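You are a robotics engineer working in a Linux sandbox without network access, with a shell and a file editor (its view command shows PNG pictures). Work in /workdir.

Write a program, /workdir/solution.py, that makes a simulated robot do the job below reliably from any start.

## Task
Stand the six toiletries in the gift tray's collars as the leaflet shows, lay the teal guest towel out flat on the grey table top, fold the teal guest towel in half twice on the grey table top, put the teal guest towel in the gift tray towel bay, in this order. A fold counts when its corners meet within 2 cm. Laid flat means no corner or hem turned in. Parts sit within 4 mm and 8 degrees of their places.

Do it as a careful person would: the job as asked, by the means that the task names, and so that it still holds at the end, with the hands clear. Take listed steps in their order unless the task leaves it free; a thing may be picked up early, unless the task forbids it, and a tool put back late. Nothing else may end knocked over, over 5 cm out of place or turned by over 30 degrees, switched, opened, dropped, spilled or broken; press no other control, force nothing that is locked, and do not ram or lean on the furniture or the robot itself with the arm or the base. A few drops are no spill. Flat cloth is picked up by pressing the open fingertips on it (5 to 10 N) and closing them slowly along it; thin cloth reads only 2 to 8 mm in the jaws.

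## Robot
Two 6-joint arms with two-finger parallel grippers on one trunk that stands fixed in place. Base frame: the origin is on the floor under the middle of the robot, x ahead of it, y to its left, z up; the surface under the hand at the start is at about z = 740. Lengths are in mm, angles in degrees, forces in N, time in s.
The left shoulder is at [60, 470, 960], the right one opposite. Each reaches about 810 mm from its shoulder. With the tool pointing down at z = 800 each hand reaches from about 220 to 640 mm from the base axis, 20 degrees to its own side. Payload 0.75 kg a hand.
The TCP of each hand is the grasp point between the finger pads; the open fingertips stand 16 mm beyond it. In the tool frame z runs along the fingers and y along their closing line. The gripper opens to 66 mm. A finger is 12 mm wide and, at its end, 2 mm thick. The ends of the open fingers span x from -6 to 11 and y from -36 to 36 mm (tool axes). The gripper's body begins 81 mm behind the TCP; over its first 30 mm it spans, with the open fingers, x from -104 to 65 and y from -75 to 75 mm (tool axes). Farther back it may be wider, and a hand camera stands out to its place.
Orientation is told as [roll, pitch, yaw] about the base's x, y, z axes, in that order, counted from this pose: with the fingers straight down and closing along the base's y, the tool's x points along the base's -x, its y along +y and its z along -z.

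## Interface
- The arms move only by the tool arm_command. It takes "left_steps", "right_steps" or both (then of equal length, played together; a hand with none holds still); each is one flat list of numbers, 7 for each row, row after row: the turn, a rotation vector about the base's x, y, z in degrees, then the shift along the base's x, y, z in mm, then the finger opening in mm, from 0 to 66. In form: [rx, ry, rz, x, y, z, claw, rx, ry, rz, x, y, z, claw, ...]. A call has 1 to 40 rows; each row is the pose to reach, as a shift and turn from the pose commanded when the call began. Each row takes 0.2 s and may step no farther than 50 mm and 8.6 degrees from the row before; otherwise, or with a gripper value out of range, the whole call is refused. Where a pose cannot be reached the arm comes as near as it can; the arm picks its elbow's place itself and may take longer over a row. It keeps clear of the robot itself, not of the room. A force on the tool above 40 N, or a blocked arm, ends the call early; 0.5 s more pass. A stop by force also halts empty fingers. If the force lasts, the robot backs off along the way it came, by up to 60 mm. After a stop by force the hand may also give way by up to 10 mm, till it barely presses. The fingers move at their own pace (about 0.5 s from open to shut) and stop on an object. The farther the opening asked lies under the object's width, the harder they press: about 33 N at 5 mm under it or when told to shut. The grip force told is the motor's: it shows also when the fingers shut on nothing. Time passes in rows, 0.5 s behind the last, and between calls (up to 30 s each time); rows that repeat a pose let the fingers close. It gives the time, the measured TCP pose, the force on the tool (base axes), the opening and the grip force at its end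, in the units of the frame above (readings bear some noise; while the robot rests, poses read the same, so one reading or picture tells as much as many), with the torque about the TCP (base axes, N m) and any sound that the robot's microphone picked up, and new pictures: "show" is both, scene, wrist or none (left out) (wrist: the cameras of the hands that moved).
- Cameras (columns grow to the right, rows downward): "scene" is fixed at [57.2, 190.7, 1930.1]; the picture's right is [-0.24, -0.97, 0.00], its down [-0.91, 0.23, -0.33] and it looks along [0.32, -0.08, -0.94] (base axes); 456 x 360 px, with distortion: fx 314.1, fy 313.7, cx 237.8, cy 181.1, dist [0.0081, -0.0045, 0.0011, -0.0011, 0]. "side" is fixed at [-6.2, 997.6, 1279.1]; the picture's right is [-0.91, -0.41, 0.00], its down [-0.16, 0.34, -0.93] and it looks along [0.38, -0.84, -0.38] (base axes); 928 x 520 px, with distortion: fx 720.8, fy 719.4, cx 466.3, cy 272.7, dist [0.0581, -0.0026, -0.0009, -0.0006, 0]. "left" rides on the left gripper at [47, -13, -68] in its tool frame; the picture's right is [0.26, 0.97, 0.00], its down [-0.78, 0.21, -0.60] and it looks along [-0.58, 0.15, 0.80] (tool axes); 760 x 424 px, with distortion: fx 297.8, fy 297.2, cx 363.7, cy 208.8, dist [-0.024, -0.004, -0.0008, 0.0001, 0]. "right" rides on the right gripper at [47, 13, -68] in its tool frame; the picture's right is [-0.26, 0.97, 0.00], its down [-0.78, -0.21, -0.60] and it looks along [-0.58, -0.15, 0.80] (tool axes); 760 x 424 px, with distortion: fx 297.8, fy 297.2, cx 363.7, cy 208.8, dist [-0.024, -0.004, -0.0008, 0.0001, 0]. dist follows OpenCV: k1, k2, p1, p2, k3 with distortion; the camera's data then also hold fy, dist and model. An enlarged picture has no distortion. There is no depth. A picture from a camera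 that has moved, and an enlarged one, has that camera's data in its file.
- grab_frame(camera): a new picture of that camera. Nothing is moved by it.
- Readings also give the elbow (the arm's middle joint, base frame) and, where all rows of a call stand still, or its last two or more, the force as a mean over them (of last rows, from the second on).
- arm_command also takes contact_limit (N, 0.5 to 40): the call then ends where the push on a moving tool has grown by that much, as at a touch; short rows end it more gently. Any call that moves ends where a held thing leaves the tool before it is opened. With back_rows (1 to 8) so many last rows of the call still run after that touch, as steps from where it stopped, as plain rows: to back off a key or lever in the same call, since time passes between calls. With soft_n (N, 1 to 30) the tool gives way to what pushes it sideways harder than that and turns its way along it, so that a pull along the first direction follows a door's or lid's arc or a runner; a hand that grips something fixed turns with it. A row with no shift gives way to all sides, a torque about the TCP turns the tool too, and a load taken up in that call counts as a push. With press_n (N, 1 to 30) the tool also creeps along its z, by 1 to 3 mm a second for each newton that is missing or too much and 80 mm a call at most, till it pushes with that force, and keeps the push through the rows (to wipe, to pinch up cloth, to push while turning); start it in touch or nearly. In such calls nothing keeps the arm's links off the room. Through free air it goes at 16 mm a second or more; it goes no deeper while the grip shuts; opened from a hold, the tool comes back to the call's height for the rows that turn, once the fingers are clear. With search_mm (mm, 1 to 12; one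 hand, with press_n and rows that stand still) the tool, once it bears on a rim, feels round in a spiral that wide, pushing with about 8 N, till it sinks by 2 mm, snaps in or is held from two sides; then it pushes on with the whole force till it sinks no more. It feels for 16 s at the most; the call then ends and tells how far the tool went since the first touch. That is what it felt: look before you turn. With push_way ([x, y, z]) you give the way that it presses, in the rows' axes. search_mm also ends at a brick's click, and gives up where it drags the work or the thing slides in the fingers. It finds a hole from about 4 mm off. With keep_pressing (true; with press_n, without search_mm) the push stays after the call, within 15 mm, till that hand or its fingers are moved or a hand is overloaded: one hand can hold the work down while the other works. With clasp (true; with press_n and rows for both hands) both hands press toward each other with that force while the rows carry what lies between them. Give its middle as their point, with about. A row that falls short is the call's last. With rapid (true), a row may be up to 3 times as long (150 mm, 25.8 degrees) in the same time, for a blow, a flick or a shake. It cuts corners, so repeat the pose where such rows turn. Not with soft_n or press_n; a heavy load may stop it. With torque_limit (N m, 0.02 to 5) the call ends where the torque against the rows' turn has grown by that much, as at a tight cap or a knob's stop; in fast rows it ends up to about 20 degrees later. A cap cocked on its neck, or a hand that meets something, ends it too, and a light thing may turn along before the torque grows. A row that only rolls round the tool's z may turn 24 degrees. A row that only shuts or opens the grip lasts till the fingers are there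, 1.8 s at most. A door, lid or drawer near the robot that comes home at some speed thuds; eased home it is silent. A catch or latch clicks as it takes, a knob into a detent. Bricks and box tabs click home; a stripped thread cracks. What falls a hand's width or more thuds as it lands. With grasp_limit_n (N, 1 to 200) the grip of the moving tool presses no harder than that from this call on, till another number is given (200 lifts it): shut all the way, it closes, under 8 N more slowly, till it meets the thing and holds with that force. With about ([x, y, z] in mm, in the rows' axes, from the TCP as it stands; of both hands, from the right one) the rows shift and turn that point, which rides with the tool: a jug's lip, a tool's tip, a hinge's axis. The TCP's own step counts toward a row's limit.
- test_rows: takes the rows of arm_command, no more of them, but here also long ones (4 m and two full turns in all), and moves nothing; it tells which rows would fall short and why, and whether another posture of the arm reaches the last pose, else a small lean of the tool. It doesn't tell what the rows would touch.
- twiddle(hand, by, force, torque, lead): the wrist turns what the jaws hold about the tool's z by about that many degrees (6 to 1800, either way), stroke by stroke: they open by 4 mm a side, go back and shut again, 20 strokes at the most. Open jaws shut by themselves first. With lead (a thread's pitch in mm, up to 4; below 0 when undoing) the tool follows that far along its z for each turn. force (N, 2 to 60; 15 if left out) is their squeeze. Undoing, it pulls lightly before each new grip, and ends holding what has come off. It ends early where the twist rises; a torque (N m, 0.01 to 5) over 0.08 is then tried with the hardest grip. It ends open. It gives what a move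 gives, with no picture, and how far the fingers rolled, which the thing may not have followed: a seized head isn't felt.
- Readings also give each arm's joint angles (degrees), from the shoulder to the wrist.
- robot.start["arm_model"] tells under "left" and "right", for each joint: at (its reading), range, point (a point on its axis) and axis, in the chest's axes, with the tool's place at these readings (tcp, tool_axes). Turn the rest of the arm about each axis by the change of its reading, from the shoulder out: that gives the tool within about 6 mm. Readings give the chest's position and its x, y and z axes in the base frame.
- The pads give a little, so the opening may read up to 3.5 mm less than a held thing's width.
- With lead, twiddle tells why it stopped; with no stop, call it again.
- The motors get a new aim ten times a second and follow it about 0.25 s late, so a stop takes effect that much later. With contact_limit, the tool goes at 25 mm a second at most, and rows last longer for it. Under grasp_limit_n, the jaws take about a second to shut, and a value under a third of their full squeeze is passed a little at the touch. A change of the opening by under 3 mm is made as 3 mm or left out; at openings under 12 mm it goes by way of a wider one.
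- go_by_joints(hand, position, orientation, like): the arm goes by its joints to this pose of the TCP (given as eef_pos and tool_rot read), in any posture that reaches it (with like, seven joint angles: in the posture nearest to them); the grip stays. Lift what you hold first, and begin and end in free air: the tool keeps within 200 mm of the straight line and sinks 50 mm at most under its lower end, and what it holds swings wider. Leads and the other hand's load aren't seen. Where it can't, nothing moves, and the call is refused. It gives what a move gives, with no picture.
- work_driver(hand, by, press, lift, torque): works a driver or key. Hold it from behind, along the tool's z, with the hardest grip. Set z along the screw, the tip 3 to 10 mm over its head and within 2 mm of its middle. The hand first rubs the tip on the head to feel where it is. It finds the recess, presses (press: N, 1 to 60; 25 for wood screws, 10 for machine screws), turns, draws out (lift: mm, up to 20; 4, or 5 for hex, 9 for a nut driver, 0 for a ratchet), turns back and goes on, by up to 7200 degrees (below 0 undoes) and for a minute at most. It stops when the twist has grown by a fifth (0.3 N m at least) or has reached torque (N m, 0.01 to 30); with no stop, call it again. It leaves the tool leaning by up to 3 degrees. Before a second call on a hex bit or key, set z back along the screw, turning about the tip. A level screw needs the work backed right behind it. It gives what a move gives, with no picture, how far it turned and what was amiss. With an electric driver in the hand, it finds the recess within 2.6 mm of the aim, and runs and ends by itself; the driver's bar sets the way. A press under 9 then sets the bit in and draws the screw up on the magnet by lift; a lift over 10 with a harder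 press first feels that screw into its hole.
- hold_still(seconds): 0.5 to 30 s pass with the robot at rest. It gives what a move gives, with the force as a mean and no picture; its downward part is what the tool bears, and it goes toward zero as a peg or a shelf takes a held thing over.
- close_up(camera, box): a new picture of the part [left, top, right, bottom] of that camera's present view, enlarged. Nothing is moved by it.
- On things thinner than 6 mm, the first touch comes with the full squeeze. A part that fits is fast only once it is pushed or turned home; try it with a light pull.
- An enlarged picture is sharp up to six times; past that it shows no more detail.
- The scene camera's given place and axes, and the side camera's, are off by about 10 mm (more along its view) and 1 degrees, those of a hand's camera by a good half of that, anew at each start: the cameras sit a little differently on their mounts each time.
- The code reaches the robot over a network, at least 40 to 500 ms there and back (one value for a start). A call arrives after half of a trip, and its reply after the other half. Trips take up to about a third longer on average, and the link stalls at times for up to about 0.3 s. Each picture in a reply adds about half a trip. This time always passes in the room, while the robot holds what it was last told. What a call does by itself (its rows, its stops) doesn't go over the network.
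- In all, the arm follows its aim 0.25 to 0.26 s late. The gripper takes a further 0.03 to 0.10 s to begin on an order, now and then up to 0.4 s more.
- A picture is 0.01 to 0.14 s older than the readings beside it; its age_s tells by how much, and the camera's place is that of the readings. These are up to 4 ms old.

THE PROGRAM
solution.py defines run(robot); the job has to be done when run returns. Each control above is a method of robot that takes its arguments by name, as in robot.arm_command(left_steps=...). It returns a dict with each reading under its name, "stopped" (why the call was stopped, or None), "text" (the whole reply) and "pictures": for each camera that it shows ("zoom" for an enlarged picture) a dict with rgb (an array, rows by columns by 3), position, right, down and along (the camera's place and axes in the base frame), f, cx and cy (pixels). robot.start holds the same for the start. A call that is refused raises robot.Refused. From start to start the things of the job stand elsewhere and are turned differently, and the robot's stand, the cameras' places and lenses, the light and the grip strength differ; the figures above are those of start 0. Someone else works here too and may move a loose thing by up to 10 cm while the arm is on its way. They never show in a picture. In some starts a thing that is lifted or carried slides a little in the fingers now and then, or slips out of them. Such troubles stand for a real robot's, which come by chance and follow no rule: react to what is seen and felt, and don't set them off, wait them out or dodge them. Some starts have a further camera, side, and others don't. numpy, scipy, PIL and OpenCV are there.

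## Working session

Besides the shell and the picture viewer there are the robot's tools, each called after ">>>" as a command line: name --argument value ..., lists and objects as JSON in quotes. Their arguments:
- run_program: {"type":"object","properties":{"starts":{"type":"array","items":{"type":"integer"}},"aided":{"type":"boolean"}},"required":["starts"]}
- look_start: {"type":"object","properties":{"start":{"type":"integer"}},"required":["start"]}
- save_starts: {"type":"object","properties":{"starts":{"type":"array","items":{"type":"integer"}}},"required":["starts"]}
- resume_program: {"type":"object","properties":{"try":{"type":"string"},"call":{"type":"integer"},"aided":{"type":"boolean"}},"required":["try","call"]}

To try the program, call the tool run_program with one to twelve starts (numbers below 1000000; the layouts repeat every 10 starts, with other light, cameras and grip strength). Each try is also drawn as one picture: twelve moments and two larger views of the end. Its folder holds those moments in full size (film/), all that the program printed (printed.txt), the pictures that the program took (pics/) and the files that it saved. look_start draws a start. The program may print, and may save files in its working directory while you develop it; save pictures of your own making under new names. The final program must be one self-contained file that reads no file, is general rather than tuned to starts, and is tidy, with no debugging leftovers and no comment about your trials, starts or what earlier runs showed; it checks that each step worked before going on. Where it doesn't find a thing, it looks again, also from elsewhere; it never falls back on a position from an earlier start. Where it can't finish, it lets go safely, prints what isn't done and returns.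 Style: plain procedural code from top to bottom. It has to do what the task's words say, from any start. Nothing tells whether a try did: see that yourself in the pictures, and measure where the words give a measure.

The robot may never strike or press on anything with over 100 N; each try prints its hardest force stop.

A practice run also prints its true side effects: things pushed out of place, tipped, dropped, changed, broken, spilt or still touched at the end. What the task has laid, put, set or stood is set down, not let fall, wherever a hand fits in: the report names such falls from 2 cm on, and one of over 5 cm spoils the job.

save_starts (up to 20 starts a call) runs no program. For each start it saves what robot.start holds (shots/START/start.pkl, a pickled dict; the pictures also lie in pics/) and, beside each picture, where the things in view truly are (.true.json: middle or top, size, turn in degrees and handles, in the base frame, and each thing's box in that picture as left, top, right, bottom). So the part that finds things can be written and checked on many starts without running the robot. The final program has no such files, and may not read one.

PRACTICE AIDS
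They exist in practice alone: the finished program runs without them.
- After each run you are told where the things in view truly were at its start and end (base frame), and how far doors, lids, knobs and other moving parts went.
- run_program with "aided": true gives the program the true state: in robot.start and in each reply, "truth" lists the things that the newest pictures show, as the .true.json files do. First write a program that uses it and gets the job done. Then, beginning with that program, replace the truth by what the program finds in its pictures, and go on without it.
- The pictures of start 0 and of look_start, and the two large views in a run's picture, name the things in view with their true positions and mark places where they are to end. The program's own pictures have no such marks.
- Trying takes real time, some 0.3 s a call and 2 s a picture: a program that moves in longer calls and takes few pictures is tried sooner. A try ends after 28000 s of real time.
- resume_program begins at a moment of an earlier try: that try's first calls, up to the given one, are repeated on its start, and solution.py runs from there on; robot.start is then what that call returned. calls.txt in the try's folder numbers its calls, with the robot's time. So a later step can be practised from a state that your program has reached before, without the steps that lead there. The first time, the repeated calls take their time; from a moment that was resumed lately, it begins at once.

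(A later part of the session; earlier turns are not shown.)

```bash
cd /workdir; cat src/e_room.py src/f_survey.py
```

```text
# ---------------------------------------------------------------- keeping clear

PALM = np.array([[(-104, -75, -127), (65, 75, -97)], [(-145, -75, -240), (65, 75, -127)],
                 [(30, -35, -100), (65, 35, -68)]], float)
FINGER = np.array([[(-9, 0, -20), (10, 6, 0)], [(-14, 0, -50), (18, 14, -20)], [(-23, 0, -97), (30, 28, -50)]], float)
PALM_CORNERS = np.concatenate([block(*box.T) for box in PALM])
PALM_SKIN = np.concatenate([block(*np.linspace(*box, 4).T) for box in PALM])
HAND_CORE = np.array([[x, side * y, z] for x, y, z in ((0, 22, -25), (0, 42, -115), (-35, 35, -195)) for side in (-1, 1)])


def hand_boxes(hand, width):
    """Boxes that enclose the hand and what it holds, in sets, each with its frame in the hand's."""
    finger = FINGER + Y * width / 2
    sets = [((np.zeros(3), np.eye(3)), np.concatenate([PALM, finger, np.sort(finger * [1, -1, 1], axis=1)]))]
    if hand in S["held"]:
        name, grip = S["held"][hand]
        sets.append((grip, np.array([[item_points(name).min(0), item_points(name).max(0)]])))
    return sets


def obstacles(but=None, heap=True):
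    """Points on all that stands on the table."""
    points = [leaflet_points(), placed(S["tray"], frame_edges(0, TRAY_HALF, TRAY_HALF, TRAY_RIM, 1, 12)[0])]
    for name, pose in S["item"].items():
        if name != but and name not in [held for held, _ in S["held"].values()]:
            skin = block(np.linspace(-26, 26, 6), (-12, 12), (70,)) if name == "soap" else item_points(name)[::4]
            points += [placed(pose, skin * [1, 1, share]) for share in (1, 0.75, 0.5, 0.2)]
    return np.concatenate(points + [S["heap"]] * heap)


def clearance(pose, boxes, points):
    """The least distance from the boxes at the pose to the points, and from the palm to the table."""
    least = placed(pose, PALM_CORNERS)[:, 2].min() - TABLE
    for frame, bounds in boxes:
        local = placed(inverse(chain(pose, frame)), points)
        local = local[np.abs(local).max(1) < 330]
        gaps = np.maximum(np.maximum(bounds[:, :1] - local, local - bounds[:, 1:]), 0)
        least = min(least, np.sqrt(np.square(gaps).sum(-1).min(initial=1e4)))
    return least


def other_hand(hand):
    return placed(hand_pose(OTHER[hand]), PALM_SKIN)


def trunk_gap(hand, pose):
    """How much nearer the hand may come to the robot's own trunk, in front of it or above it."""
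    core, palm = placed(forward(hand, read_joints(hand, pose)), HAND_CORE), placed(pose, PALM_CORNERS)
    return min(np.maximum(core[:, 0] - 218, core[:, 2] - 900).min(), np.maximum(palm[:, 0] - 135, palm[:, 2] - 960).min())


def raised(pose, z):
    return at(pose[0], max(z, pose[0][2])), pose[1]


def facing(hand, point):
    """The yaw of the hand when its arm points straight at the point."""
    return bearing(point - S["arm"][hand]["shoulder"])


def route_margin(hand, start, route, boxes, points):
    """The least clearance along the straight lines through the poses; negative if the arm cannot follow."""
    least, q = 100.0, read_joints(hand, start)
    for pose in route:
        step = step_between(start, pose)
        count = int(max(length(step[3:]) / 15, length(step[:3]) / 6)) + 1
        for i in range(1, count + 1):
            here = nudged(start, step * i / count)
            q, before = read_joints(hand, here), q
            if slack(hand, here) < -1 or np.abs(q - before).max() > 40:
                return -1.0
            least = min(least, clearance(here, boxes, points), trunk_gap(hand, here) + 30)
        start = pose
    return least


def route_to(hand, goal):
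    """The simplest way to the goal that keeps well clear of everything, or else the clearest."""
    start, boxes, points = hand_pose(hand), hand_boxes(hand, S["arm"][hand]["claw"]), np.r_[obstacles(), other_hand(hand)]
    wanted = min(30.0, *(0.9 * min(clearance(pose, boxes, points), trunk_gap(hand, pose) + 30) for pose in (start, goal)))
    swung = true_pose(hand, (joints_now(hand) + read_joints(hand, goal)) / 2)
    shoulder = S["arm"][hand]["shoulder"]
    near = shoulder + 360 * heading(facing(hand, swung[0])), attitude(facing(hand, swung[0]))
    routes = [[goal], [swung, goal]]
    for z in (890, 940, 1060):
        ends = raised(start, z), raised(goal, z)
        routes += [[ends[0], *middle, ends[1], goal] for middle in ([], [raised(swung, z)], [(at(near[0], z), near[1])])]
    margins = []
    for route in routes:
        margins.append(route_margin(hand, start, route, boxes, points))
        if margins[-1] >= max(wanted, 1):
            break
    if max(margins) < 0 or clearance(goal, boxes, obstacles(heap=False)) <= 0:
        raise GiveUp("the %s hand has no clear way" % hand)
    return routes[len(margins) - 1 - int(np.argmax(margins[::-1]))]


def travel(hand, goal, **options):
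    return go(hand, *route_to(hand, goal), **options)


def park(hand):
    """Take the hand out of the other's way and out of the pictures."""
    goal = at(S["arm"][hand]["shoulder"] + [235, 20 * SIDE[hand], 0], 1040), attitude(0)
    if length(hand_pose(hand)[0] - goal[0]) > 40:
        travel(hand, goal, pace=42)


def pose_to_see(hand, target, axes, distance):
    """The pose with these axes in which the hand's camera has the target just above the fingertips."""
    eye, lens_axes = S["camera"][hand]["given"]
    return target - axes @ (eye + distance * unit(lens_axes[:, 2] - 0.2 * lens_axes[:, 1])), axes


# ---------------------------------------------------------------- taking stock

def find_tray():
    """Find the tray roughly, with the scene camera or else with the right hand's."""
    for name in ("scene", "right"):
        view = look(name)
        guess = search_tray(view)
        if guess is not None:
            S["tray"] = guess
            return
    for y in (-400, -100):
        go("right", (np.array([300.0, y, 1100]), attitude(facing("right", np.array([300.0, y, 0])))))
        guess = search_tray(look("right"))
        if guess is not None:
            S["tray"] = guess
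            return
    raise GiveUp("the gift tray is nowhere to be seen")


def viewpoints(hand, count):
    """Poses of the hand that see the tray and differ in their joints as much as they can."""
    middle, poses = S["tray"][0], []
    for yaw, tilt, roll in block(np.arange(-120, 81, 20), np.arange(-25, 46, 14), (-30, -15, 0, 15, 30)):
        for distance in (300, 380) if hand == "right" else (460, 530, 600, 680, 760):
            pose = pose_to_see(hand, middle, attitude(yaw, tilt, roll), distance)
            corners = np.r_[placed(pose, PALM_CORNERS), [pose[0]]]
            low, high = corners.min(0), corners.max(0)
            behind_tray = high[0] > middle[0] + TRAY_HALF and low[2] < 1060
            free = (low > ([90, -640, 890] if hand == "right" else [90, -150, 920])).all() and not behind_tray
            if free and slack(hand, pose) > 8 and abs(read_joints(hand, pose)[5]) < 115:
                poses.append(pose)
    if len(poses) < count:
        raise GiveUp("the %s hand cannot look at the tray" % hand)
    q = np.array([read_joints(hand, pose) for pose in poses]) * [1, 1, 1, 1, 1, 0.6]
    chosen = [int(np.linalg.norm(q - q.mean(0), axis=1).argmin())]
    while len(chosen) < count:
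        chosen.append(int(np.linalg.norm(q[:, None] - q[chosen], axis=2).min(1).argmax()))
    return [poses[i] for i in chosen[:1] + sorted(chosen[1:], key=lambda i: q[i, 5])]


def agree_on_tray(views):
    """Calibrate from these views of the tray; tells whether enough of each hand's agree."""
    for doubt in (60, 5):
        guesses = [as_taken(view, S["tray"]) if doubt < 10 else S["tray"] for view in views]
        fits = [fit_tray(view, guess, doubt) for view, guess in zip(views, guesses)]
        sightings = [(view, pose, firmness) for view, (pose, share, firmness) in zip(views, fits) if share > 0.35]
        if not sightings:
            return False
        misfits = calibrate(sightings)
    agreeing = [view["name"] for (view, _, _), misfit in zip(sightings, misfits) if misfit < 6]
    return all(agreeing.count(hand) >= 6 for hand in HANDS)


def learn_the_rig():
    """Look at the tray from many poses and work out where the hands and the cameras really are."""
    for _ in range(3):
        find_tray()
        views = []
        for hand in ("right", "left"):
            whole = []
            for number, pose in enumerate(viewpoints(hand, 8)):
                travel(hand, pose, pace=42)
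                if number in (0, 4):
                    whole.append(look(hand))
                    learn_balance(whole[-1])
                if hand == "right" and number == 0:
                    sides = [chain(S["tray"], (np.zeros(3), turn(Z * yaw))) for yaw in (0, 90, 180, 270)]
                    S["tray"] = max(sides, key=lambda side: fit_tray(whole[0], side, 60)[1])
                if hand == "left" and number == 0:
                    views.append(look("scene", tray_points(90)))
                views.append(look(hand, tray_points(60)))
            S["camera"][hand]["fingers"] = find_fingers(hand, whole)[0]
            park(hand)
        if agree_on_tray(views):
            return
    raise GiveUp("the cameras do not agree on where the tray is")


def overview(hand, number=0, points=None):
    """A picture of the table from high over it; the numbers give different standpoints."""
    x, y, yaw, tilt = ((-110, 330, -25, -5), (-110, 150, -30, 0), (-60, 480, -5, -12), (-130, 220, 20, -5),
                       (-40, 250, -60, -10))[number % 5]
    goal = np.array([S["tray"][0][0] + x, SIDE[hand] * y, 1070]), attitude(SIDE[hand] * yaw, tilt)
    travel(hand, goal, pace=42)
    return look(hand, points)


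def note_heap(views):
    """Keep the crumpled towel as points to stay clear of."""
    cloth = towel_map(views, TABLE + 15, 10.0)
    cells = np.argwhere(cloth)
    heights = np.minimum(8 + 12 * cv2.distanceTransform(cloth.astype(np.uint8), cv2.DIST_L2, 3)[cloth], 65)
    if len(cells) > 50:
        S["heap"] = np.c_[MAP_LOW + 10.0 * cells, TABLE + heights]


def note_items(views, names):
    """Keep the rough places of those of the items that the views show somewhere new."""
    for name in names:
        seen = [(view, *found) for view in views for found in glimpses(view, name)[:2]]
        known, best = S["item"].get(name), 0.15
        if known is not None and any(length((place - middle_of(name, known))[:2]) < 35 for _, place, _ in seen):
            continue
        for view, place, pixels in seen:
            pose, share = recognise(view, name, place, pixels)
            witnesses = sum(length(place - other) < 35 for _, other, _ in seen) - 1
            ruled_out = sum(other == name and length((place - spot)[:2]) < 25 for other, spot in S["ruled out"])
            merit = (share + 0.3 * witnesses + 0.1 * standing(pose) + 0.05 * np.log(len(pixels) / 8)) / (1 + ruled_out)
            if merit > best:
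                S["item"][name], best = pose, merit


def take_stock():
    """Find the leaflet, the towel and the toiletries."""
    views = [look("scene", block((150, 900), (-400, 600), (TABLE,))), overview("right", 1)]
    park("right")
    for number in range(1, 6):
        views.append(overview("left", number))
        if number > 1:
            S["leaflet"] = S["leaflet"] or search_leaflet(views)
            note_items(views[1:], [name for name in ITEMS if name not in S["item"]])
            if S["leaflet"] and len(S["item"]) == len(ITEMS):
                break
    note_items(views, [name for name in ITEMS if name not in S["item"]])
    note_heap(views)


def read_leaflet():
    """Give each toiletry its collar. Only the two bottles fit each other's; the leaflet's finished tray shows their order."""
    if not S["leaflet"]:
        raise GiveUp("the leaflet is nowhere to be seen")
    spots, bottles = block(np.arange(-150, -79, 0.5), np.arange(52, 101, 0.5), (0,))[:, :2], list(COLLARS)[:2]
    page = placed(S["leaflet"], on_page(spots))
    for hand in HANDS:
        park(OTHER[hand])
        for number in range(1, 6):
            view = overview(hand, number, page)
            inks = [spots[sample(tint(view["rgb"], ITEMS[name]["hue"], 2.0), project(view, page)[None])[0] > 0.04]
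                    for name in bottles]
            if all(20 < len(ink) < 600 for ink in inks):
                right, up = np.median(inks[1], axis=0) - np.median(inks[0], axis=0)
                if 5 < abs(right) < 17 and abs(up) < 9:
                    S["collar"].update(zip(bottles, bottles if right > 0 else bottles[::-1]))
                    return
    raise GiveUp("the leaflet cannot be read")
```

```bash
cd /workdir; cat src/g_items.py
```

```text
# ---------------------------------------------------------------- handling the toiletries

FEELERS = np.array([[0, 0, 0], [-1.8, 0, 0], [1.8, 0, 0], [0, 1.5, 0], [0, -1.5, 0], [0, 0, 0], [-3.4, 0, 0],
                    [3.4, 0, 0], [-1.8, 1.3, 0], [1.8, -1.3, 0], [-1.8, -1.3, 0], [1.8, 1.3, 0]])  # aims after a miss


def span(name, pose, axes):
    """The item's width between the fingers of a hand with these axes."""
    return float(np.ptp(item_points(name) @ pose[1].T @ axes[:, 1]))


def gape(name, pose, axes):
    return min(66.0, span(name, pose, axes) + 26)


def hover(name, pose, hand_at):
    """The pose from which the hand comes down on the item, and sees it."""
    point, axes = hand_at
    clear = max(placed(pose, item_points(name))[:, 2].max() + 20, TABLE + 85)
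    return point - unit(axes[:, 2] - Z) * (clear - point[2]) / -unit(axes[:, 2] - Z)[2] + 12 * axes[:, 0], axes


def reach_cost(hand, name, pose, hand_at, points):
    """How awkward it is for the open hand to be on the item like this; None if it cannot be."""
    spare = min(slack(hand, hand_at), slack(hand, hover(name, pose, hand_at)))
    if spare < 3 or min(trunk_gap(hand, hand_at), trunk_gap(hand, hover(name, pose, hand_at))) < -10:
        return None
    boxes = hand_boxes(None, gape(name, pose, hand_at[1]))
    room = min(clearance(here, boxes, points) for here in (hand_at, hover(name, pose, hand_at)))
    if room < 3 or clearance(hand_at, [(boxes[0][0], PALM)], S["heap"]) < 3:
        return None
    failures = sum(length(step_between(hand_at, other)) < 25 for other in S["failed poses"])
    return (abs(read_joints(hand, hand_at)[5]) / 60 + max(0, 25 - room) / 5 + max(0, 15 - spare) / 6 + 6 * failures
            + max(0, 15 - clearance(hand_at, boxes, S["heap"])) / 5 + max(0, 15 - trunk_gap(hand, hand_at)) / 8)


def by_towel(name, pose):
    return (np.linalg.norm((S["heap"] - pose[0])[:, :2], axis=1) < ITEMS[name]["size"][0] / 2 + 30).any()


def grasps(hand, name, pose):
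    """The poses in which the hand can take the item, as (cost, pose), the best first."""
    item, options = ITEMS[name], []
    if abs(pose[1][2, 2]) > 0.9:
        yaws = [(yaw, 0) for yaw in range(0, 360, 15)]
        if name == "soap":
            yaws = [(bearing(pose[1][:, 0]) + yaw, 7 * bool(yaw % 180)) for yaw in range(0, 360, 90)]
        height = min(item["size"][2] - 12, 55) if by_towel(name, pose) else item["grip"]
        pad = middle_of(name, pose) + Z * (height + 6 - item["size"][2] / 2)
        tilts = ((20, 0), (8, 1), (32, 1.5)) if pose[1][2, 2] > 0 else ((45, 0), (30, 2))
        options = [(pad, attitude(yaw, tilt), cost + more) for yaw, more in yaws for tilt, cost in tilts]
    else:
        pad, head = placed(pose, Z * max(0.62 * item["size"][2], 33)), bearing(pose[1][:, 2])
        pad[2] = max(pad[2], placed(pose, item_points(name))[:, 2].min() + 12)
        options = [(pad, attitude(head + about, tilt), cost) for about, tilt, cost in
                   ((180, 45, 0), (0, -35, 0), (0, -25, 3), (180, 20, 12), (180, 0, 12), (0, 0, 12), (0, 20, 12))]
    found, points = [], obstacles(name, heap=False)
    for pad, axes, extra in options:
        hand_at = pad + 6 * axes[:, 2], axes
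        cost = reach_cost(hand, name, pose, hand_at, points)
        if cost is not None:
            found.append((cost + extra, hand_at))
    return sorted(found, key=lambda entry: entry[0])


def around(name, pose, margin):
    half = np.array(ITEMS[name]["size"]) / 2 + margin
    return placed(pose, block((-half[0], half[0]), (-half[1], half[1]), (-margin / 2, 2 * half[2] - margin)))


def hidden_by_items(view, but):
    """The pixels that items nearer to the camera than the one named may hide."""
    mask, eye = np.zeros(view["size"][::-1], bool), view["pose"][0]
    for name, pose in S["item"].items():
        in_front = but is None or length(pose[0] - eye) < length(S["item"][but][0] - eye)
        if name != but and in_front and ((around(name, pose, 0) - eye) @ view["pose"][1][:, 2]).max() > 30:
            mask |= grown(hull_mask(view, placed(pose, item_points(name))), 2 * scale_at(view, pose[0]))
    return mask


def examine(hand, name):
    """Look closely at the item where it is thought to be, or else around; tells whether it was made out."""
    known = S["item"][name]
    view = look(hand, around(name, known, 22))
    pose, share = fit_item(view, name, known, 8, [0.5, 0.5, 10, 8, 8, 2] if standing(known) else [3, 3, 10, 8, 8, 4],
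                           hidden_by_items(view, name))
    if share < 0.55:
        view = look(hand)
        for lift in (0, 18, 36):
            if share < 0.55:
                fits = [recognise(view, name, place + lift * Z, pixels) for place, pixels in glimpses(view, name)[:2]]
                pose, share = max(fits + [(pose, share)], key=lambda fit: fit[1] - 0.003 * abs(fit[0][0][2] - TABLE))
    if share > 0.25:
        S["item"][name] = band_down(view, pose) if name == "soap" else pose
    return share > 0.45


def feel_grip(hand, view):
    """Measure in the view how the held item now sits in the fingers; tells whether it was made out."""
    (name, grip), (face, hand_in_view) = S["held"][hand], S["face"]
    here = chain(view["pose"], hand_in_view)
    pose, match = track_face(view, name, chain(here, grip), face, here)
    if match > 0.35:
        S["held"][hand] = name, chain(inverse(here), pose)
        S["item"][name] = pose
    return match > 0.35


def still_holding(hand):
    """Whether the item is still between the fingers; if not, it is noted as lost."""
    name, grip = S["held"][hand]
    S["item"][name] = chain(hand_pose(hand), grip)
    if abs(opening(hand) + 1.5 - span(name, grip, np.eye(3))) < 6:
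        return True
    del S["held"][hand]
    del S["item"][name]
    set_claws({hand: 66})
    return False


def upright(pose):
    return pose[0], turn(Z * bearing(pose[1][:, 0]))


def squared(name, grip):
    """The item's pose in the hand once the pads have squared and centred it."""
    up = unit(grip[1][:, 2] * [1, 0, 1])
    broadside = name == "soap" and abs(grip[1][1, 0]) > 0.7
    return (middle_of(name, grip) * [1, 0, 1] - up * ITEMS[name]["size"][2] / 2,
            np.c_[np.cross(Y, up), Y, up] @ turn(Z * 90 * broadside))


def approach(hand, name):
    """Hover over the item until it is where it was thought to be; gives the pose to take it in, or None."""
    for _ in range(4):
        options = grasps(hand, name, S["item"][name])
        if not options:
            return None
        aimed_at, goal = S["item"][name], options[0][1]
        S["arm"][hand]["claw"] = gape(name, aimed_at, goal[1])
        travel(hand, hover(name, aimed_at, goal), pace=40)
        if length(hand_pose(hand)[0] - hover(name, aimed_at, goal)[0]) > 20:
            S["failed poses"].append(goal)
        seen = examine(hand, name)
        change = step_between(aimed_at, S["item"][name])
        like = [option for _, option in grasps(hand, name, S["item"][name])
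                if length(turn_of(option[1] @ goal[1].T)) < 16]
        if seen and like and length(change[3:]) < 12 and length(change[:2]) < 10:
            return min(like, key=lambda option: length(turn_of(option[1] @ goal[1].T)))
    S["ruled out"].append((name, middle_of(name, S["item"].pop(name))))
    return None


def pick(hand, name):
    """Take the item and lift it a little; tells whether the hand has it."""
    goal = approach(hand, name)
    if goal is None:
        return False
    settle({hand: hover(name, S["item"][name], goal)}, within=3)
    stopped = go(hand, goal, pace=14)
    settle({hand: goal}, within=2.5)
    pose, share = fit_item(look(hand, around(name, S["item"][name], 15)), name, S["item"][name], 5, [0.3, 0.3, 5, 4, 4, 1])
    off = (middle_of(name, pose) - middle_of(name, S["item"][name])) @ goal[1]
    if stopped or length(hand_pose(hand)[0] - goal[0]) > 7:
        S["failed poses"].append(goal)
    elif share > 0.35 and abs(off[0]) < 3.5 and abs(off[1]) < 6:
        gaping = S["arm"][hand]["claw"]
        set_claws({hand: 0}, rows=7)
        here = hand_pose(hand)
        grip = squared(name, chain(inverse(here), upright(pose) if standing(pose) else pose))
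        with_cloth = opening(hand) > span(name, grip, np.eye(3)) - 0.6
        if not (with_cloth and by_towel(name, pose)):
            view, S["held"][hand] = look(hand), (name, grip)
            S["face"] = face_of(view, name, chain(here, grip)), chain(inverse(view["pose"]), here)
            go(hand, shifted(hand, 35 * Z), pace=18)
            return still_holding(hand)
        S["failed poses"].append(goal)
        set_claws({hand: gaping}, rows=4)
    go(hand, hover(name, pose, hand_pose(hand)), pace=20)
    return False


def let_go(hand):
    """Open the fingers and draw them off the item."""
    name, grip = S["held"].pop(hand)
    here = hand_pose(hand)
    pose = S["item"][name] = chain(here, grip)
    set_claws({hand: min(66, opening(hand) + 17)}, rows=4)
    go(hand, hover(name, pose, here), pace=20)


def carry(hand, item_goal):
    """Take the held item to the pose; tells whether it is still held."""
    travel(hand, chain(item_goal, inverse(S["held"][hand][1])), pace=30)
    return still_holding(hand)


def free_spots(name, radius):
    """Bare places on the table, those first that both hands reach well and that have room around them."""
    near = S["tray"][0][0] - TRAY_HALF
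    spots = block(np.arange(near + 10, near + 330, 15), np.arange(-300, 450, 15), (TABLE,))
    taken = np.r_[obstacles(name), placed(S["tray"], block(*[np.arange(-120, 121, 40)] * 2, (0,)))]
    room = np.array([np.linalg.norm(taken[:, :2] - spot[:2], axis=1).min() for spot in spots])
    reach = np.max([np.linalg.norm((spots - S["arm"][hand]["shoulder"])[:, :2], axis=1) for hand in HANDS], axis=0)
    merit = np.minimum(room, 70) - 0.6 * np.maximum(reach - 590, 0) - 0.5 * np.maximum(max(near + 40, 290) - spots[:, 0], 0)
    return [spots[i] for i in np.argsort(-merit) if room[i] > radius + 14]


def set_down(hand):
    """Stand the held item on the table, or else lay it there, in such a way that the right hand can take it."""
    name, grip = S["held"][hand]
    points, best = obstacles(name, heap=False), (np.inf, None)
    stands_at = bearing(-grip[1][::-2, 2])
    tilts = [(wrap(stands_at + more), 15 * bool(more)) for more in (0, 90, -90) if abs(wrap(stands_at + more)) < 80]
    for rank, spot in enumerate(free_spots(name, ITEMS[name]["size"][0 if abs(stands_at) < 50 else 2] / 2)[::2]):
        if best[0] < 3 + rank / 3:
            break
        for tilt, extra in tilts:
            onward = None
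            for yaw in range(0, 360, 15):
                axes = attitude(yaw, tilt) @ grip[1]
                pose = spot - at(middle_of(name, (0, axes)), (item_points(name) @ axes[2]).min()), axes
                cost = reach_cost(hand, name, pose, chain(pose, inverse(grip)), points)
                if cost is not None and cost + extra + rank / 3 < best[0]:
                    if onward is None or name == "soap" or extra:
                        onward = min([entry[0] for entry in grasps("right", name, pose)] + [30])
                    best = min(best, (cost + extra + onward + rank / 3, pose), key=lambda entry: entry[0])
    if best[1] is None:
        raise GiveUp("there is no room to set the %s down" % name)
    point, axes = best[1]
    if not carry(hand, (point + 40 * Z, axes)):
        return
    feel_grip(hand, look(hand))
    for height in (30, 21, 13, 5, -2):
        if go(hand, chain((point + height * Z, axes), inverse(S["held"][hand][1])), pace=5) or force(hand)[2] > 9:
            break
    if still_holding(hand):
        let_go(hand)
        S["item"][name] = at(S["item"][name][0], point[2]), axes


def collar_pose(name, height=0.0):
    """The pose of an item that stands in its collar, or that high over it."""
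    return chain(S["tray"], (np.array([COLLAR_ROW, COLLARS[S["collar"][name]][0], TRAY_FLOOR + height]), turn(Z * 90)))


def firm(firmness):
    """Whether a fit fixes the tray both along the table's x and along its y."""
    return np.diag(np.linalg.inv(firmness + np.diag([4] * 3 + [0.04] * 3)))[3:5].max() < 0.9


def follow_tray(view, doubt, firmly=False):
    """Take the tray's pose from the view; tells whether it was made out, and if asked, firmly both ways."""
    hidden = hidden_by_items(view, None) | grown(tint(view["rgb"], TEAL, 2.0) > 0.06, 3)
    best = fit_tray(view, S["tray"], 0, hidden)
    for shift in (0 * Y, 6 * Y, -6 * Y, 14 * Y, -14 * Y):
        if best[1] < 0.88:
            other = fit_tray(view, chain(S["tray"], (shift, np.eye(3))), doubt, hidden)
            best = other if other[1] > best[1] + 0.04 and (firm(other[2]) or not shift.any()) else best
    pose, share, firmness = best
    if share < 0.58 or (firmly and not firm(firmness)):
        return False
    S["tray"] = pose
    S["item"].update({name: collar_pose(name) for name in S["packed"]})
    return True


def regain_tray():
    """Find the tray again from high above."""
    for yaw, aside in ((30, 0), (-20, 110), (70, -110), (10, -110), (50, 110)):
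        axes = attitude(yaw, -5)
        travel("right", pose_to_see("right", S["tray"][0] + aside * axes[:, 1], axes, 440), pace=30)
        if "right" in S["held"] and not still_holding("right"):
            return
        view, last = look("right"), S["tray"]
        for guess in (last, search_tray(view) or last):
            S["tray"] = guess[0], turn(Z * wrap(bearing(guess[1][:, 0]) - bearing(last[1][:, 0]), 90)) @ last[1]
            if follow_tray(view, 30, firmly=True):
                return
        S["tray"] = last
    raise GiveUp("the gift tray is no longer to be seen")


def sight_collar(hand):
    """Hold the item beside its collar and measure the tray; gives the view, or None if the item was lost."""
    name = S["held"][hand][0]
    for _ in range(3):
        for aside, firmly in (((20, -30, 0), True), ((35, -75, 0), True), ((-5, -50, 0), True), ((-45, -60, 20), True),
                              ((-30, 0, 0), False)):
            point, axes = collar_pose(name, 48)
            pose = point + S["tray"][1] @ aside, axes
            if clearance(chain(pose, inverse(S["held"][hand][1])), hand_boxes(hand, opening(hand)), obstacles()) > 3:
                if not carry(hand, pose):
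                    return None
                view = look(hand)
                if follow_tray(view, 8, firmly):
                    return view
        regain_tray()
        if hand not in S["held"]:
            return None
    raise GiveUp("the collar of the %s cannot be seen" % name)


def lower_into_collar(hand, aside):
    """Bring the held item straight down into its collar, or back up if it meets the rim; tells whether it is in."""
    name, grip = S["held"][hand]

    def over_rim(height):
        return chain(chain(collar_pose(name, COLLAR_RIM - TRAY_FLOOR + height), (aside, np.eye(3))), inverse(grip))

    for _ in range(5):
        settle({hand: over_rim(12)}, within=1.2)
        go(hand, over_rim(5), pace=4)
        if length((chain(hand_pose(hand), grip)[0] - chain(over_rim(5), grip)[0])[:2]) < 1.2:
            break
    free = max(force(hand)[2], 2)
    for height, lag, push in ((-5, 4, 3.5), (-11, 4.5, 5), (TRAY_FLOOR - COLLAR_RIM - 1, 7, 40)):
        go(hand, over_rim(height), pace=4)
        if hand_pose(hand)[0][2] - over_rim(height)[0][2] > lag or force(hand)[2] > free + push:
            go(hand, over_rim(20), pace=10)
            return False
    return True


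def insert(hand):
    """Stand the held item in its collar, or else back on the table."""
    name, as_picked = S["held"][hand]
    for _ in range(7):
        view = sight_collar(hand)
        if view is None:
            return
        if not feel_grip(hand, view) or length(step_between(as_picked, S["held"][hand][1])[:3]) > 5:
            break
        go(hand, chain(collar_pose(name, 34), inverse(S["held"][hand][1])), pace=12)
        view, tray = look(hand), S["tray"]
        if not still_holding(hand):
            return
        feel_grip(hand, view)
        if not follow_tray(view, 3) or length(S["tray"][0] - tray[0]) > 5:
            continue
        S["tray"] = nudged(tray, step_between(tray, S["tray"]) / 2)
        home = lower_into_collar(hand, FEELERS[S["misses"].count(name) % len(FEELERS)])
        if not still_holding(hand):
            return
        if home:
            let_go(hand)
            return
        S["misses"].append(name)
    set_down(hand)


def seated(view, name):
    """Whether the view shows the item standing in its collar."""
    place = collar_pose(name)
    collar = placed(place, np.r_[ITEMS[name]["body"] * [1.4, 1.4, 0], ITEMS[name]["body"] * [1.4, 1.4, 0] + 19 * Z])
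    hidden = hull_mask(view, collar) | hull_mask(view, placed(S["tray"], block((DIVIDER + 4,), (-140, 140), (0, 31))))
    pose, share = fit_item(view, name, place, 3, [1.5, 1.5, 2, 2, 2, 2], hidden)
    top = Z * ITEMS[name]["size"][2]
    return share > 0.4 and length(placed(pose, top) - placed(place, top)) < 5


def check_collars(names):
    """Look at the row of collars from over the towel bay, and note which of these items stand in theirs."""
    doubtful = list(names)
    for yaw, distance in ((15, 210), (-15, 240), (35, 190)):
        middle = np.mean([collar_pose(name, 30)[0] for name in doubtful], axis=0)
        axes = attitude(bearing(S["tray"][1][:, 0]) + yaw, 5)
        travel("right", raised(pose_to_see("right", middle, axes, distance), TABLE + 120), pace=30)
        view = look("right")
        if not follow_tray(view, 8):
            regain_tray()
            continue
        doubtful = [name for name in doubtful if not seated(look("right", around(name, collar_pose(name), 15)), name)]
        if not doubtful:
            break
    for name in names:
        if name in S["packed"]:
            S["packed"].remove(name)
        if name not in doubtful:
            S["packed"].append(name)
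            S["item"][name] = collar_pose(name)


def search_item(name):
    """Look for a lost item from ever new standpoints."""
    for number in range(10):
        hand = HANDS[number % 2]
        park(HANDS[1 - number % 2])
        note_items([overview(hand, number // 2)], [name])
        if name in S["item"]:
            return
    raise GiveUp("the %s is nowhere to be seen" % name)


def pack(name):
    """Bring one toiletry into its collar, by way of the table's middle if the right hand cannot reach it."""
    for _ in range(12):
        if name not in S["item"]:
            search_item(name)
        pose = S["item"][name]
        costs = {hand: min([entry[0] for entry in grasps(hand, name, pose)] + [np.inf]) for hand in HANDS}
        hand = "right" if costs["right"] < min(costs["left"] + 5, np.inf) else "left"
        if costs[hand] == np.inf:
            S["ruled out"].append((name, middle_of(name, S["item"].pop(name))))
            continue
        if hand == "left":
            park("right")
        else:
            view = overview("left")
            note_items([view], [other for other in ITEMS if other not in S["packed"] and other != name])
        if not pick(hand, name):
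            continue
        if hand == "left" or not standing(S["item"][name]) or opening(hand) > 46:
            set_down(hand)
            continue
        insert(hand)
        if name in S["item"] and length(S["item"][name][0] - collar_pose(name)[0]) < 15:
            check_collars([name])
            if name in S["packed"]:
                return
    raise GiveUp("the %s could not be stood in its collar" % name)
```

```bash
cd /workdir; cat src/h_cloth.py src/i_hold.py
```

```text
# ---------------------------------------------------------------- the towel's outline

TOWEL, PLY = (292.0, 351.0), 6.0


def outline_of(cloth, low, cell):
    """Points 2 mm apart around a map's patch, anticlockwise."""
    contour = max(cv2.findContours(cloth.astype(np.uint8), cv2.RETR_EXTERNAL, cv2.CHAIN_APPROX_NONE)[0], key=len)
    loop = low + cell * contour[:, 0, ::-1]
    loop = (np.roll(loop, 1, axis=0) + loop + np.roll(loop, -1, axis=0)) / 3
    loop = np.r_[loop, loop[:1]]
    way = np.r_[0, np.cumsum(np.linalg.norm(np.diff(loop, axis=0), axis=1))]
    marks = np.arange(0, way[-1], 2.0)
    return np.c_[np.interp(marks, way, loop[:, 0]), np.interp(marks, way, loop[:, 1]), np.full(len(marks), TABLE)]


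def area_of(loop):
    """The share of the whole towel's area that the outline holds."""
    return cv2.contourArea(loop[:, :2].astype(np.float32)) / np.prod(TOWEL)


def spot_on(loop, point, inward, reach=28):
    """The outline's spot nearest to the point, with the direction inward and that many points of the rim either side."""
    rim = np.roll(loop, reach - np.linalg.norm(loop - point, axis=1).argmin(), axis=0)[:2 * reach + 1]
    return dict(point=rim[reach], inward=inward, rim=rim - rim[reach])


def moved(spot, shift, inward):
    """A spot beside this one that is known by the same rim."""
    return dict(point=spot["point"] + shift, inward=inward, rim=spot["rim"] - shift)


def sharpened(vertex):
    """The vertex as the crossing of the two straight hems beside it, if it is a square corner."""
    arms = vertex["rim"][20::-1], vertex["rim"][36:]
    (a, b), (along_a, along_b) = (arm.mean(0) for arm in arms), (unit(arm[-7:].mean(0) - arm[:7].mean(0)) for arm in arms)
    sine = np.cross(along_b, along_a)[2]
    shift = a + along_a * np.cross(along_b, b - a)[2] / max(sine, 0.1)
    if sine < 0.93 or length(shift) > 11:
        return dict(vertex, square=False)
    steps = np.arange(0.0, 57, 2)[:, None]
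    return dict(vertex, square=True, point=vertex["point"] + shift, rim=np.r_[along_a * steps[:0:-1], along_b * steps])


def vertices(loop, bluntest=150):
    """The outline's convex spots, each also with its index and its angle."""
    ahead, behind = (np.roll(loop, shift, axis=0) - loop for shift in (-18, 18))
    angles = np.degrees(np.arctan2(np.cross(ahead, behind)[:, 2], np.sum(ahead * behind, 1))) % 360
    least = np.min([np.roll(angles, shift) for shift in range(-12, 13)], axis=0)
    return [sharpened(dict(spot_on(loop, loop[i], unit(unit(ahead[i]) + unit(behind[i]))), index=i, angle=angles[i]))
            for i in np.flatnonzero((angles == least) & (angles < bluntest))]


def hems_of(loop):
    """The straight stretches of the outline between two vertices, each with its ends, direction, length and bulge."""
    corners, hems = vertices(loop), []
    for first, last in zip(corners, corners[1:] + corners[:1]):
        run = np.roll(loop, -first["index"], axis=0)[:(last["index"] - first["index"]) % len(loop) + 1]
        span = last["point"] - first["point"]
        hem = dict(ends=(first, last), middle=run[len(run) // 2], along=unit(span), inward=np.cross(Z, unit(span)),
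                   length=length(span), bulge=np.abs(np.cross(run - first["point"], unit(span))[:, 2]).max())
        if hem["bulge"] < 22 and hem["length"] > 90:
            hems.append(hem)
    return hems


def oblong(loop):
    """The near, right, far and left hem, if the outline has four straight ones with square corners; else None."""
    hems = hems_of(loop)
    if len(hems) != 4 or not all(end["square"] for hem in hems for end in hem["ends"]):
        return None
    first = int(np.argmax([hem["inward"][0] for hem in hems]))
    return hems[first:] + hems[:first]


def shade(views, points, inward):
    """How much darker it is just outside the points than just inside them, as at a ply's edge that faces a camera."""
    darker = []
    for view in views:
        green = np.where(behind_fingers(view), np.nan, view["rgb"][..., 1]).astype(np.float32)
        outside, inside = (sample(green, project(view, points + offset * inward)) for offset in (-3, 6))
        darker.append(np.nan_to_num(1 - outside / (inside + 1)))
    return np.max(darker, axis=0)


def stand_off(middle):
    """Open both hands and take them high up on either side of the point, looking at it."""
    for hand in HANDS:
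        S["arm"][hand]["claw"] = 66.0
    move({hand: [raised(hand_pose(hand), 880)] for hand in HANDS}, pace=42)
    for hand in HANDS if middle[1] > 0 else HANDS[::-1]:
        y = np.clip(middle[1], -120, 150) + SIDE[hand] * 290
        travel(hand, (np.array([np.clip(middle[0] - 60, 290, 330), y, 1130]), attitude(-SIDE[hand] * 88, 10)), pace=42)


def survey_towel():
    """Both hands' views of the towel, and its outline."""
    for _ in range(3):
        stand_off(S["towel"])
        views = [look(hand) for hand in HANDS]
        cloth = towel_map(views, TABLE + PLY / 2, 2.0)
        if cloth.sum() < 1000:
            cloth = towel_map([look("scene")], TABLE + PLY, 2.0)
            if cloth.sum() < 1000:
                break
            views = []
        last, S["towel"] = S["towel"], at(MAP_LOW + 2.0 * np.argwhere(cloth).mean(0), TABLE)
        if views and length(S["towel"] - last) < 110:
            return views, outline_of(cloth, MAP_LOW, 2.0)
    raise GiveUp("the towel is nowhere to be seen")


# ---------------------------------------------------------------- holding cloth

ANY_WAY = block((0, 180), (0, -15, 15, -30, 30, -45, 45), (-30, -15, 0, 15, 30, 42))  # facing, askew and tilt of a pinch
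ACROSS = block((-90, 90), np.arange(-40, 41, 10), (-15, 0, 15, 25, 33, 40))


def sight_vertex(hand, vertex, z):
    """Where the hand's camera has the vertex from close by; None if it is not there."""
    view, rim = look(hand), vertex["rim"]
    teal = np.minimum(tint(view["rgb"], TEAL, 2.0), 0.09) + np.where(behind_fingers(view), np.nan, 0).astype(np.float32)
    along = unit(rim[6:] - rim[:-6])
    pose, share, _ = fit_edges(view, (at(vertex["point"], z), np.eye(3)),
                               lambda _: [(teal, 0.02, rim[3:-3], along, np.cross(along, Z))],
                               (16, 10, 6, 4), [0.05, 0.05, 3, 12, 12, 0.05], within=3)
    return at(pose[0], TABLE) if share > 0.4 else None


def yaw_of(hand):
    """Where the hand would face if it stood upright, counted on from where its arm points."""
    point, axes = hand_pose(hand)
    lean = np.cross(axes[:, 2], -Z)
    axes = turn(unit(lean) * np.degrees(np.arccos(-axes[2, 2]))) @ axes
    return facing(hand, point) + wrap(bearing(-axes[:, 0]) - facing(hand, point))


def leaning(hand, point, yaw, points):
    """The pose at the point, facing yaw, that leans no more than reach and room ask for."""
    outward, best = heading(facing(hand, point)), (-np.inf, None)
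    for lean in range(0, 76, 5):
        for way in (outward, -X, X) if lean else (X,):
            pose = point, turn(np.cross(way, Z) * lean) @ attitude(yaw)
            margin = min(slack(hand, pose) - 10, trunk_gap(hand, pose) - 5, clearance(pose, hand_boxes(None, 10), points) - 12)
            best = max(best, (margin, pose), key=lambda entry: entry[0])
        if best[0] > 0:
            break
    return best[1]


def over(pose, height=70):
    """The pose from which the hand sees the spot that it is to pinch."""
    return pose[0] + height * Z + (0.2 * height) * unit(pose[1][:, 0] * [1, 1, 0]), pose[1]


def pinches(hand, vertex, inset, ways=ANY_WAY, dip=0):
    """The poses in which the hand can pinch the cloth that far in from the vertex, as (cost, pose), the best first."""
    point, found = at(vertex["point"] + inset * vertex["inward"], TABLE + PLY), []
    points = np.r_[obstacles(heap=False), other_hand(hand)]
    for about, askew, tilt in ways:
        pose = point, turn(np.cross(vertex["inward"], Z) * dip) @ attitude(bearing(vertex["inward"]) + about + askew, tilt)
        spare = min(slack(hand, pose), slack(hand, over(pose)))
        if spare > 4 and min(trunk_gap(hand, pose), trunk_gap(hand, over(pose))) > 0:
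            room = min(clearance(here, hand_boxes(None, 66), points) for here in (pose, over(pose)))
            if room > 5:
                found.append((abs(askew) / 15 + abs(tilt) / 20 + abs(read_joints(hand, pose)[5]) / 90
                              + max(0, 10 - spare) / 4 + max(0, 20 - room) / 8, pose))
    return sorted(found, key=lambda entry: entry[0])


def hands_apart(poses):
    """The gap between the two hands at these poses."""
    return clearance(poses["left"], hand_boxes(None, 66), placed(poses["right"], PALM_SKIN))


def two_pinches(pair, *how):
    """The best poses for the left and the right hand on these two vertices, as (cost, poses); None if there are none."""
    options = [(a[0] + b[0], dict(left=a[1], right=b[1]))
               for b in pinches("right", pair["right"], *how)[:12] for a in pinches("left", pair["left"], *how)[:12]]
    for cost, poses in sorted(options, key=lambda entry: entry[0]):
        if hands_apart(poses) > 25 and hands_apart({hand: over(pose) for hand, pose in poses.items()}) > 15:
            return cost, poses
    return None


def best_pair(pairs, *how):
    """Of these (cost, spot, spot), the pair that the hands can best pinch, as (poses, spots); None if there is none."""
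    best = np.inf, None
    for cost, *spots in sorted(pairs, key=lambda entry: entry[0]):
        pair = dict(zip(HANDS, sorted(spots, key=lambda spot: -spot["point"][1])))
        found = cost < best[0] and two_pinches(pair, *how)
        if found and cost + found[0] < best[0]:
            best = cost + found[0], (found[1], pair)
    return best[1]


def together(*stages, **options):
    """Take the hands through these stages, each of which has a pose for each hand; go on if cloth slips from one."""
    for _ in range(3):
        stopped = move({hand: [stage[hand] for stage in stages] for hand in stages[0]}, **options)
        if "held thing" not in (stopped or ""):
            break
        gaps = [sum(length(pose[0] - hand_pose(hand)[0]) for hand, pose in stage.items()) for stage in stages]
        stages = stages[int(np.argmin(gaps)):]


def has_cloth(hand):
    return S["arm"][hand]["claw"] == 0 and opening(hand) > 1.0


def along_jaws(hand, way):
    """The part of a level direction that lies along the fingers' closing line."""
    line = unit(hand_pose(hand)[1][:, 1] * [1, 1, 0])
    return line * (line @ unit(way * [1, 1, 0]))


def press(slides, widths, push):
    """Press the fingertips on the cloth while they go through these openings and each hand follows them along its slide."""
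    command(press_n=push, push_way=[0, 0, -1], **{hand + "_steps": [
        float(v) for width in widths for v in (0, 0, 0, *slide * (widths[0] - width) / 2, width)] for hand, slide in slides.items()})


def come_down(goals, gape, plies, push):
    """Set the fingertips, that far apart, on that many plies."""
    for hand in goals:
        S["arm"][hand]["claw"] = gape
    above = {hand: (point + (10 + PLY * plies) * Z, axes) for hand, (point, axes) in goals.items()}
    together(above, pace=16)
    settle(above, within=2.5, tries=2)
    together(goals, pace=6)
    press({hand: 0 * X for hand in goals}, [gape] * 5, push)


def touch_cloth(goals, spots, gape, plies):
    """Look again at each hand's spot and press the open fingertips on the cloth there. Gives for each hand how far
    from its spot the inner finger is, or None if the cloth is not there."""
    for hand in HANDS:
        if hand not in goals and not has_cloth(hand):
            park(hand)
    try:
        for hand, pose in goals.items():
            S["arm"][hand]["claw"] = 66.0
            travel(hand, over(pose), pace=42)
    except GiveUp:
        return None
    seen = {hand: sight_vertex(hand, spots[hand], TABLE + PLY * (plies - 0.5)) for hand in goals}
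    if any(point is None for point in seen.values()):
        return None
    come_down({hand: (point + seen[hand] - spots[hand]["point"] + 3 * (plies - 1) * Z, axes)
               for hand, (point, axes) in goals.items()}, gape, plies, 7 + (plies > 1))
    offsets = {}
    for hand in goals:
        tip = hand_pose(hand)[0]
        close = sight_vertex(hand, dict(spots[hand], point=seen[hand]), tip[2] + PLY * plies / 3)
        offsets[hand] = tip + gape / 2 * unit(along_jaws(hand, spots[hand]["inward"])) - (seen[hand] if close is None else close)
    return offsets


def gather(slides, push):
    """Close the pressed fingertips along the cloth; tells whether all these hands caught it, and if not, lets go."""
    press(slides, [*np.linspace(S["arm"][next(iter(slides))]["claw"], 0, 9), 0], push)
    set_claws({hand: 0 for hand in slides})
    for hand in slides:
        S["arm"][hand]["lag"] = np.zeros(6)
    if all(has_cloth(hand) for hand in slides):
        return True
    release({hand: -slide for hand, slide in slides.items()})
    return False


def pinch(goals, spots, gape=40.0, plies=1):
    """Pinch the cloth up at each hand's spot. On several plies, and toward another hand, the inner finger stays
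    where it is and pins the cloth. Gives how far from its spot that finger pressed, or None if nothing was caught."""
    offsets = touch_cloth(goals, spots, gape, plies)
    middle = np.mean([point for point, _ in goals.values()], axis=0)
    slides = {hand: spots[hand]["inward"] if plies > 1 else along_jaws(hand, middle - goals[hand][0]) for hand in goals}
    return offsets if offsets and gather(slides, 7 + (plies > 1)) else None


def choose_place():
    """Settle the flat towel's lane and the x of its near hem, so that the right hand can best reach its far hem."""
    places = []
    for y, near, _ in block(np.arange(100, 161, 15), np.maximum((230, 221, 212), S["table edge"] + 12), (0,)):
        spots = [dict(point=np.array([near + TOWEL[0] + farther, y + aside - 150, TABLE]), inward=-X)
                 for farther, aside in ((-8, 0), (0, 0), (10, -8), (10, 8))]
        costs = [min([cost for cost, _ in pinches("right", spot, 8, ACROSS)] + [15]) for spot in spots]
        places.append((np.mean(costs) - near / 15, y, near))
    S["place"] = min(places)[1:]


def sweep(paths, spin=0.0, **options):
    """Take the fingertips, which hold cloth, through these points, and turn the hands by spin as far as they can."""
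    points, poses = obstacles(heap=False), {}
    corners = {hand: [hand_pose(hand)[0], *path] for hand, path in paths.items()}
    counts = np.max([np.linalg.norm(np.diff(path, axis=0), axis=1) for path in corners.values()], axis=0) // 60 + 1
    for hand, path in corners.items():
        spots = np.concatenate([np.linspace(a, b, int(count) + 1)[1:] for a, b, count in zip(path, path[1:], counts)])
        ahead = facing(hand, path[-1])
        yaws = np.linspace(yaw_of(hand), np.clip(yaw_of(hand) + spin, ahead - 145, ahead + 145), len(spots) + 1)[1:]
        poses[hand] = [leaning(hand, spot, yaw, points) for spot, yaw in zip(spots, yaws)]
    together(*(dict(zip(poses, stage)) for stage in zip(*poses.values())), **options)


def release(ways, comb=0, height=70):
    """Open the hands, each shifting its way so that the finger behind stays where it is. Let that finger comb
    the hem out by that many mm, and lift the hands off."""
    together(*({hand: shifted(hand, (4.5 * way + 0.7 * Z) * row) for hand, way in ways.items()} for row in range(1, 5)),
             widen=10.5)
    if comb:
        together({hand: shifted(hand, comb * way + 4 * Z) for hand, way in ways.items()}, pace=8)
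    together({hand: shifted(hand, height * Z) for hand in ways}, pace=15)


def abreast(gap, *stages):
    """Paths for both hands, that far apart on either side of the towel's lane, through these (x, height)."""
    return {hand: [np.array([x, S["place"][0] + SIDE[hand] * gap / 2, TABLE + height]) for x, height in stages]
            for hand in HANDS}


def lift_abreast(gap, height):
    """Lift the cloth that both hands hold over the lane, turning them about their middle; tells whether both kept it."""
    left, right = (hand_pose(hand)[0] + 110 * Z for hand in HANDS)
    (y, near), middle, span = S["place"], (left + right) / 2, left - right
    spin, shift = 90 - bearing(span), np.array([near + 110, y, TABLE + height]) - middle
    change = gap * heading(bearing(span)) - span
    sweep({hand: [middle + share * shift + SIDE[hand] * turn(Z * spin * share) @ (span + share * change) / 2
                  for share in (0, 0.25, 0.5, 0.75, 1)] for hand in HANDS}, spin, pace=26)
    return all(has_cloth(hand) for hand in HANDS)


def spread_out(gap, away):
    """Lift the cloth that both hands hold and draw it down on the table, away from the robot or toward it.
    Tells whether both hands kept it to the end."""
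    y, near = S["place"]
    if away:
        start, end = near - 5, near + 278
        way = (start + 50, 220), (end - 30, 50)
    else:
        start, end = near + 302, near + 19
        way = (start - 85, 227), (end + 35, 50)
    if not lift_abreast(gap - 12, 360):
        return False
    sweep(abreast(gap, (start, 300), (start, 268)), pace=22, rest=5)
    if not all(has_cloth(hand) for hand in HANDS):
        return False
    sweep(abreast(gap, *way, (end, 12)), pace=30)
    release({hand: along_jaws(hand, SIDE[hand] * Y) for hand in HANDS})
    S.update(towel=np.array([near + 150, y, TABLE]), laid=end)
    return True
```

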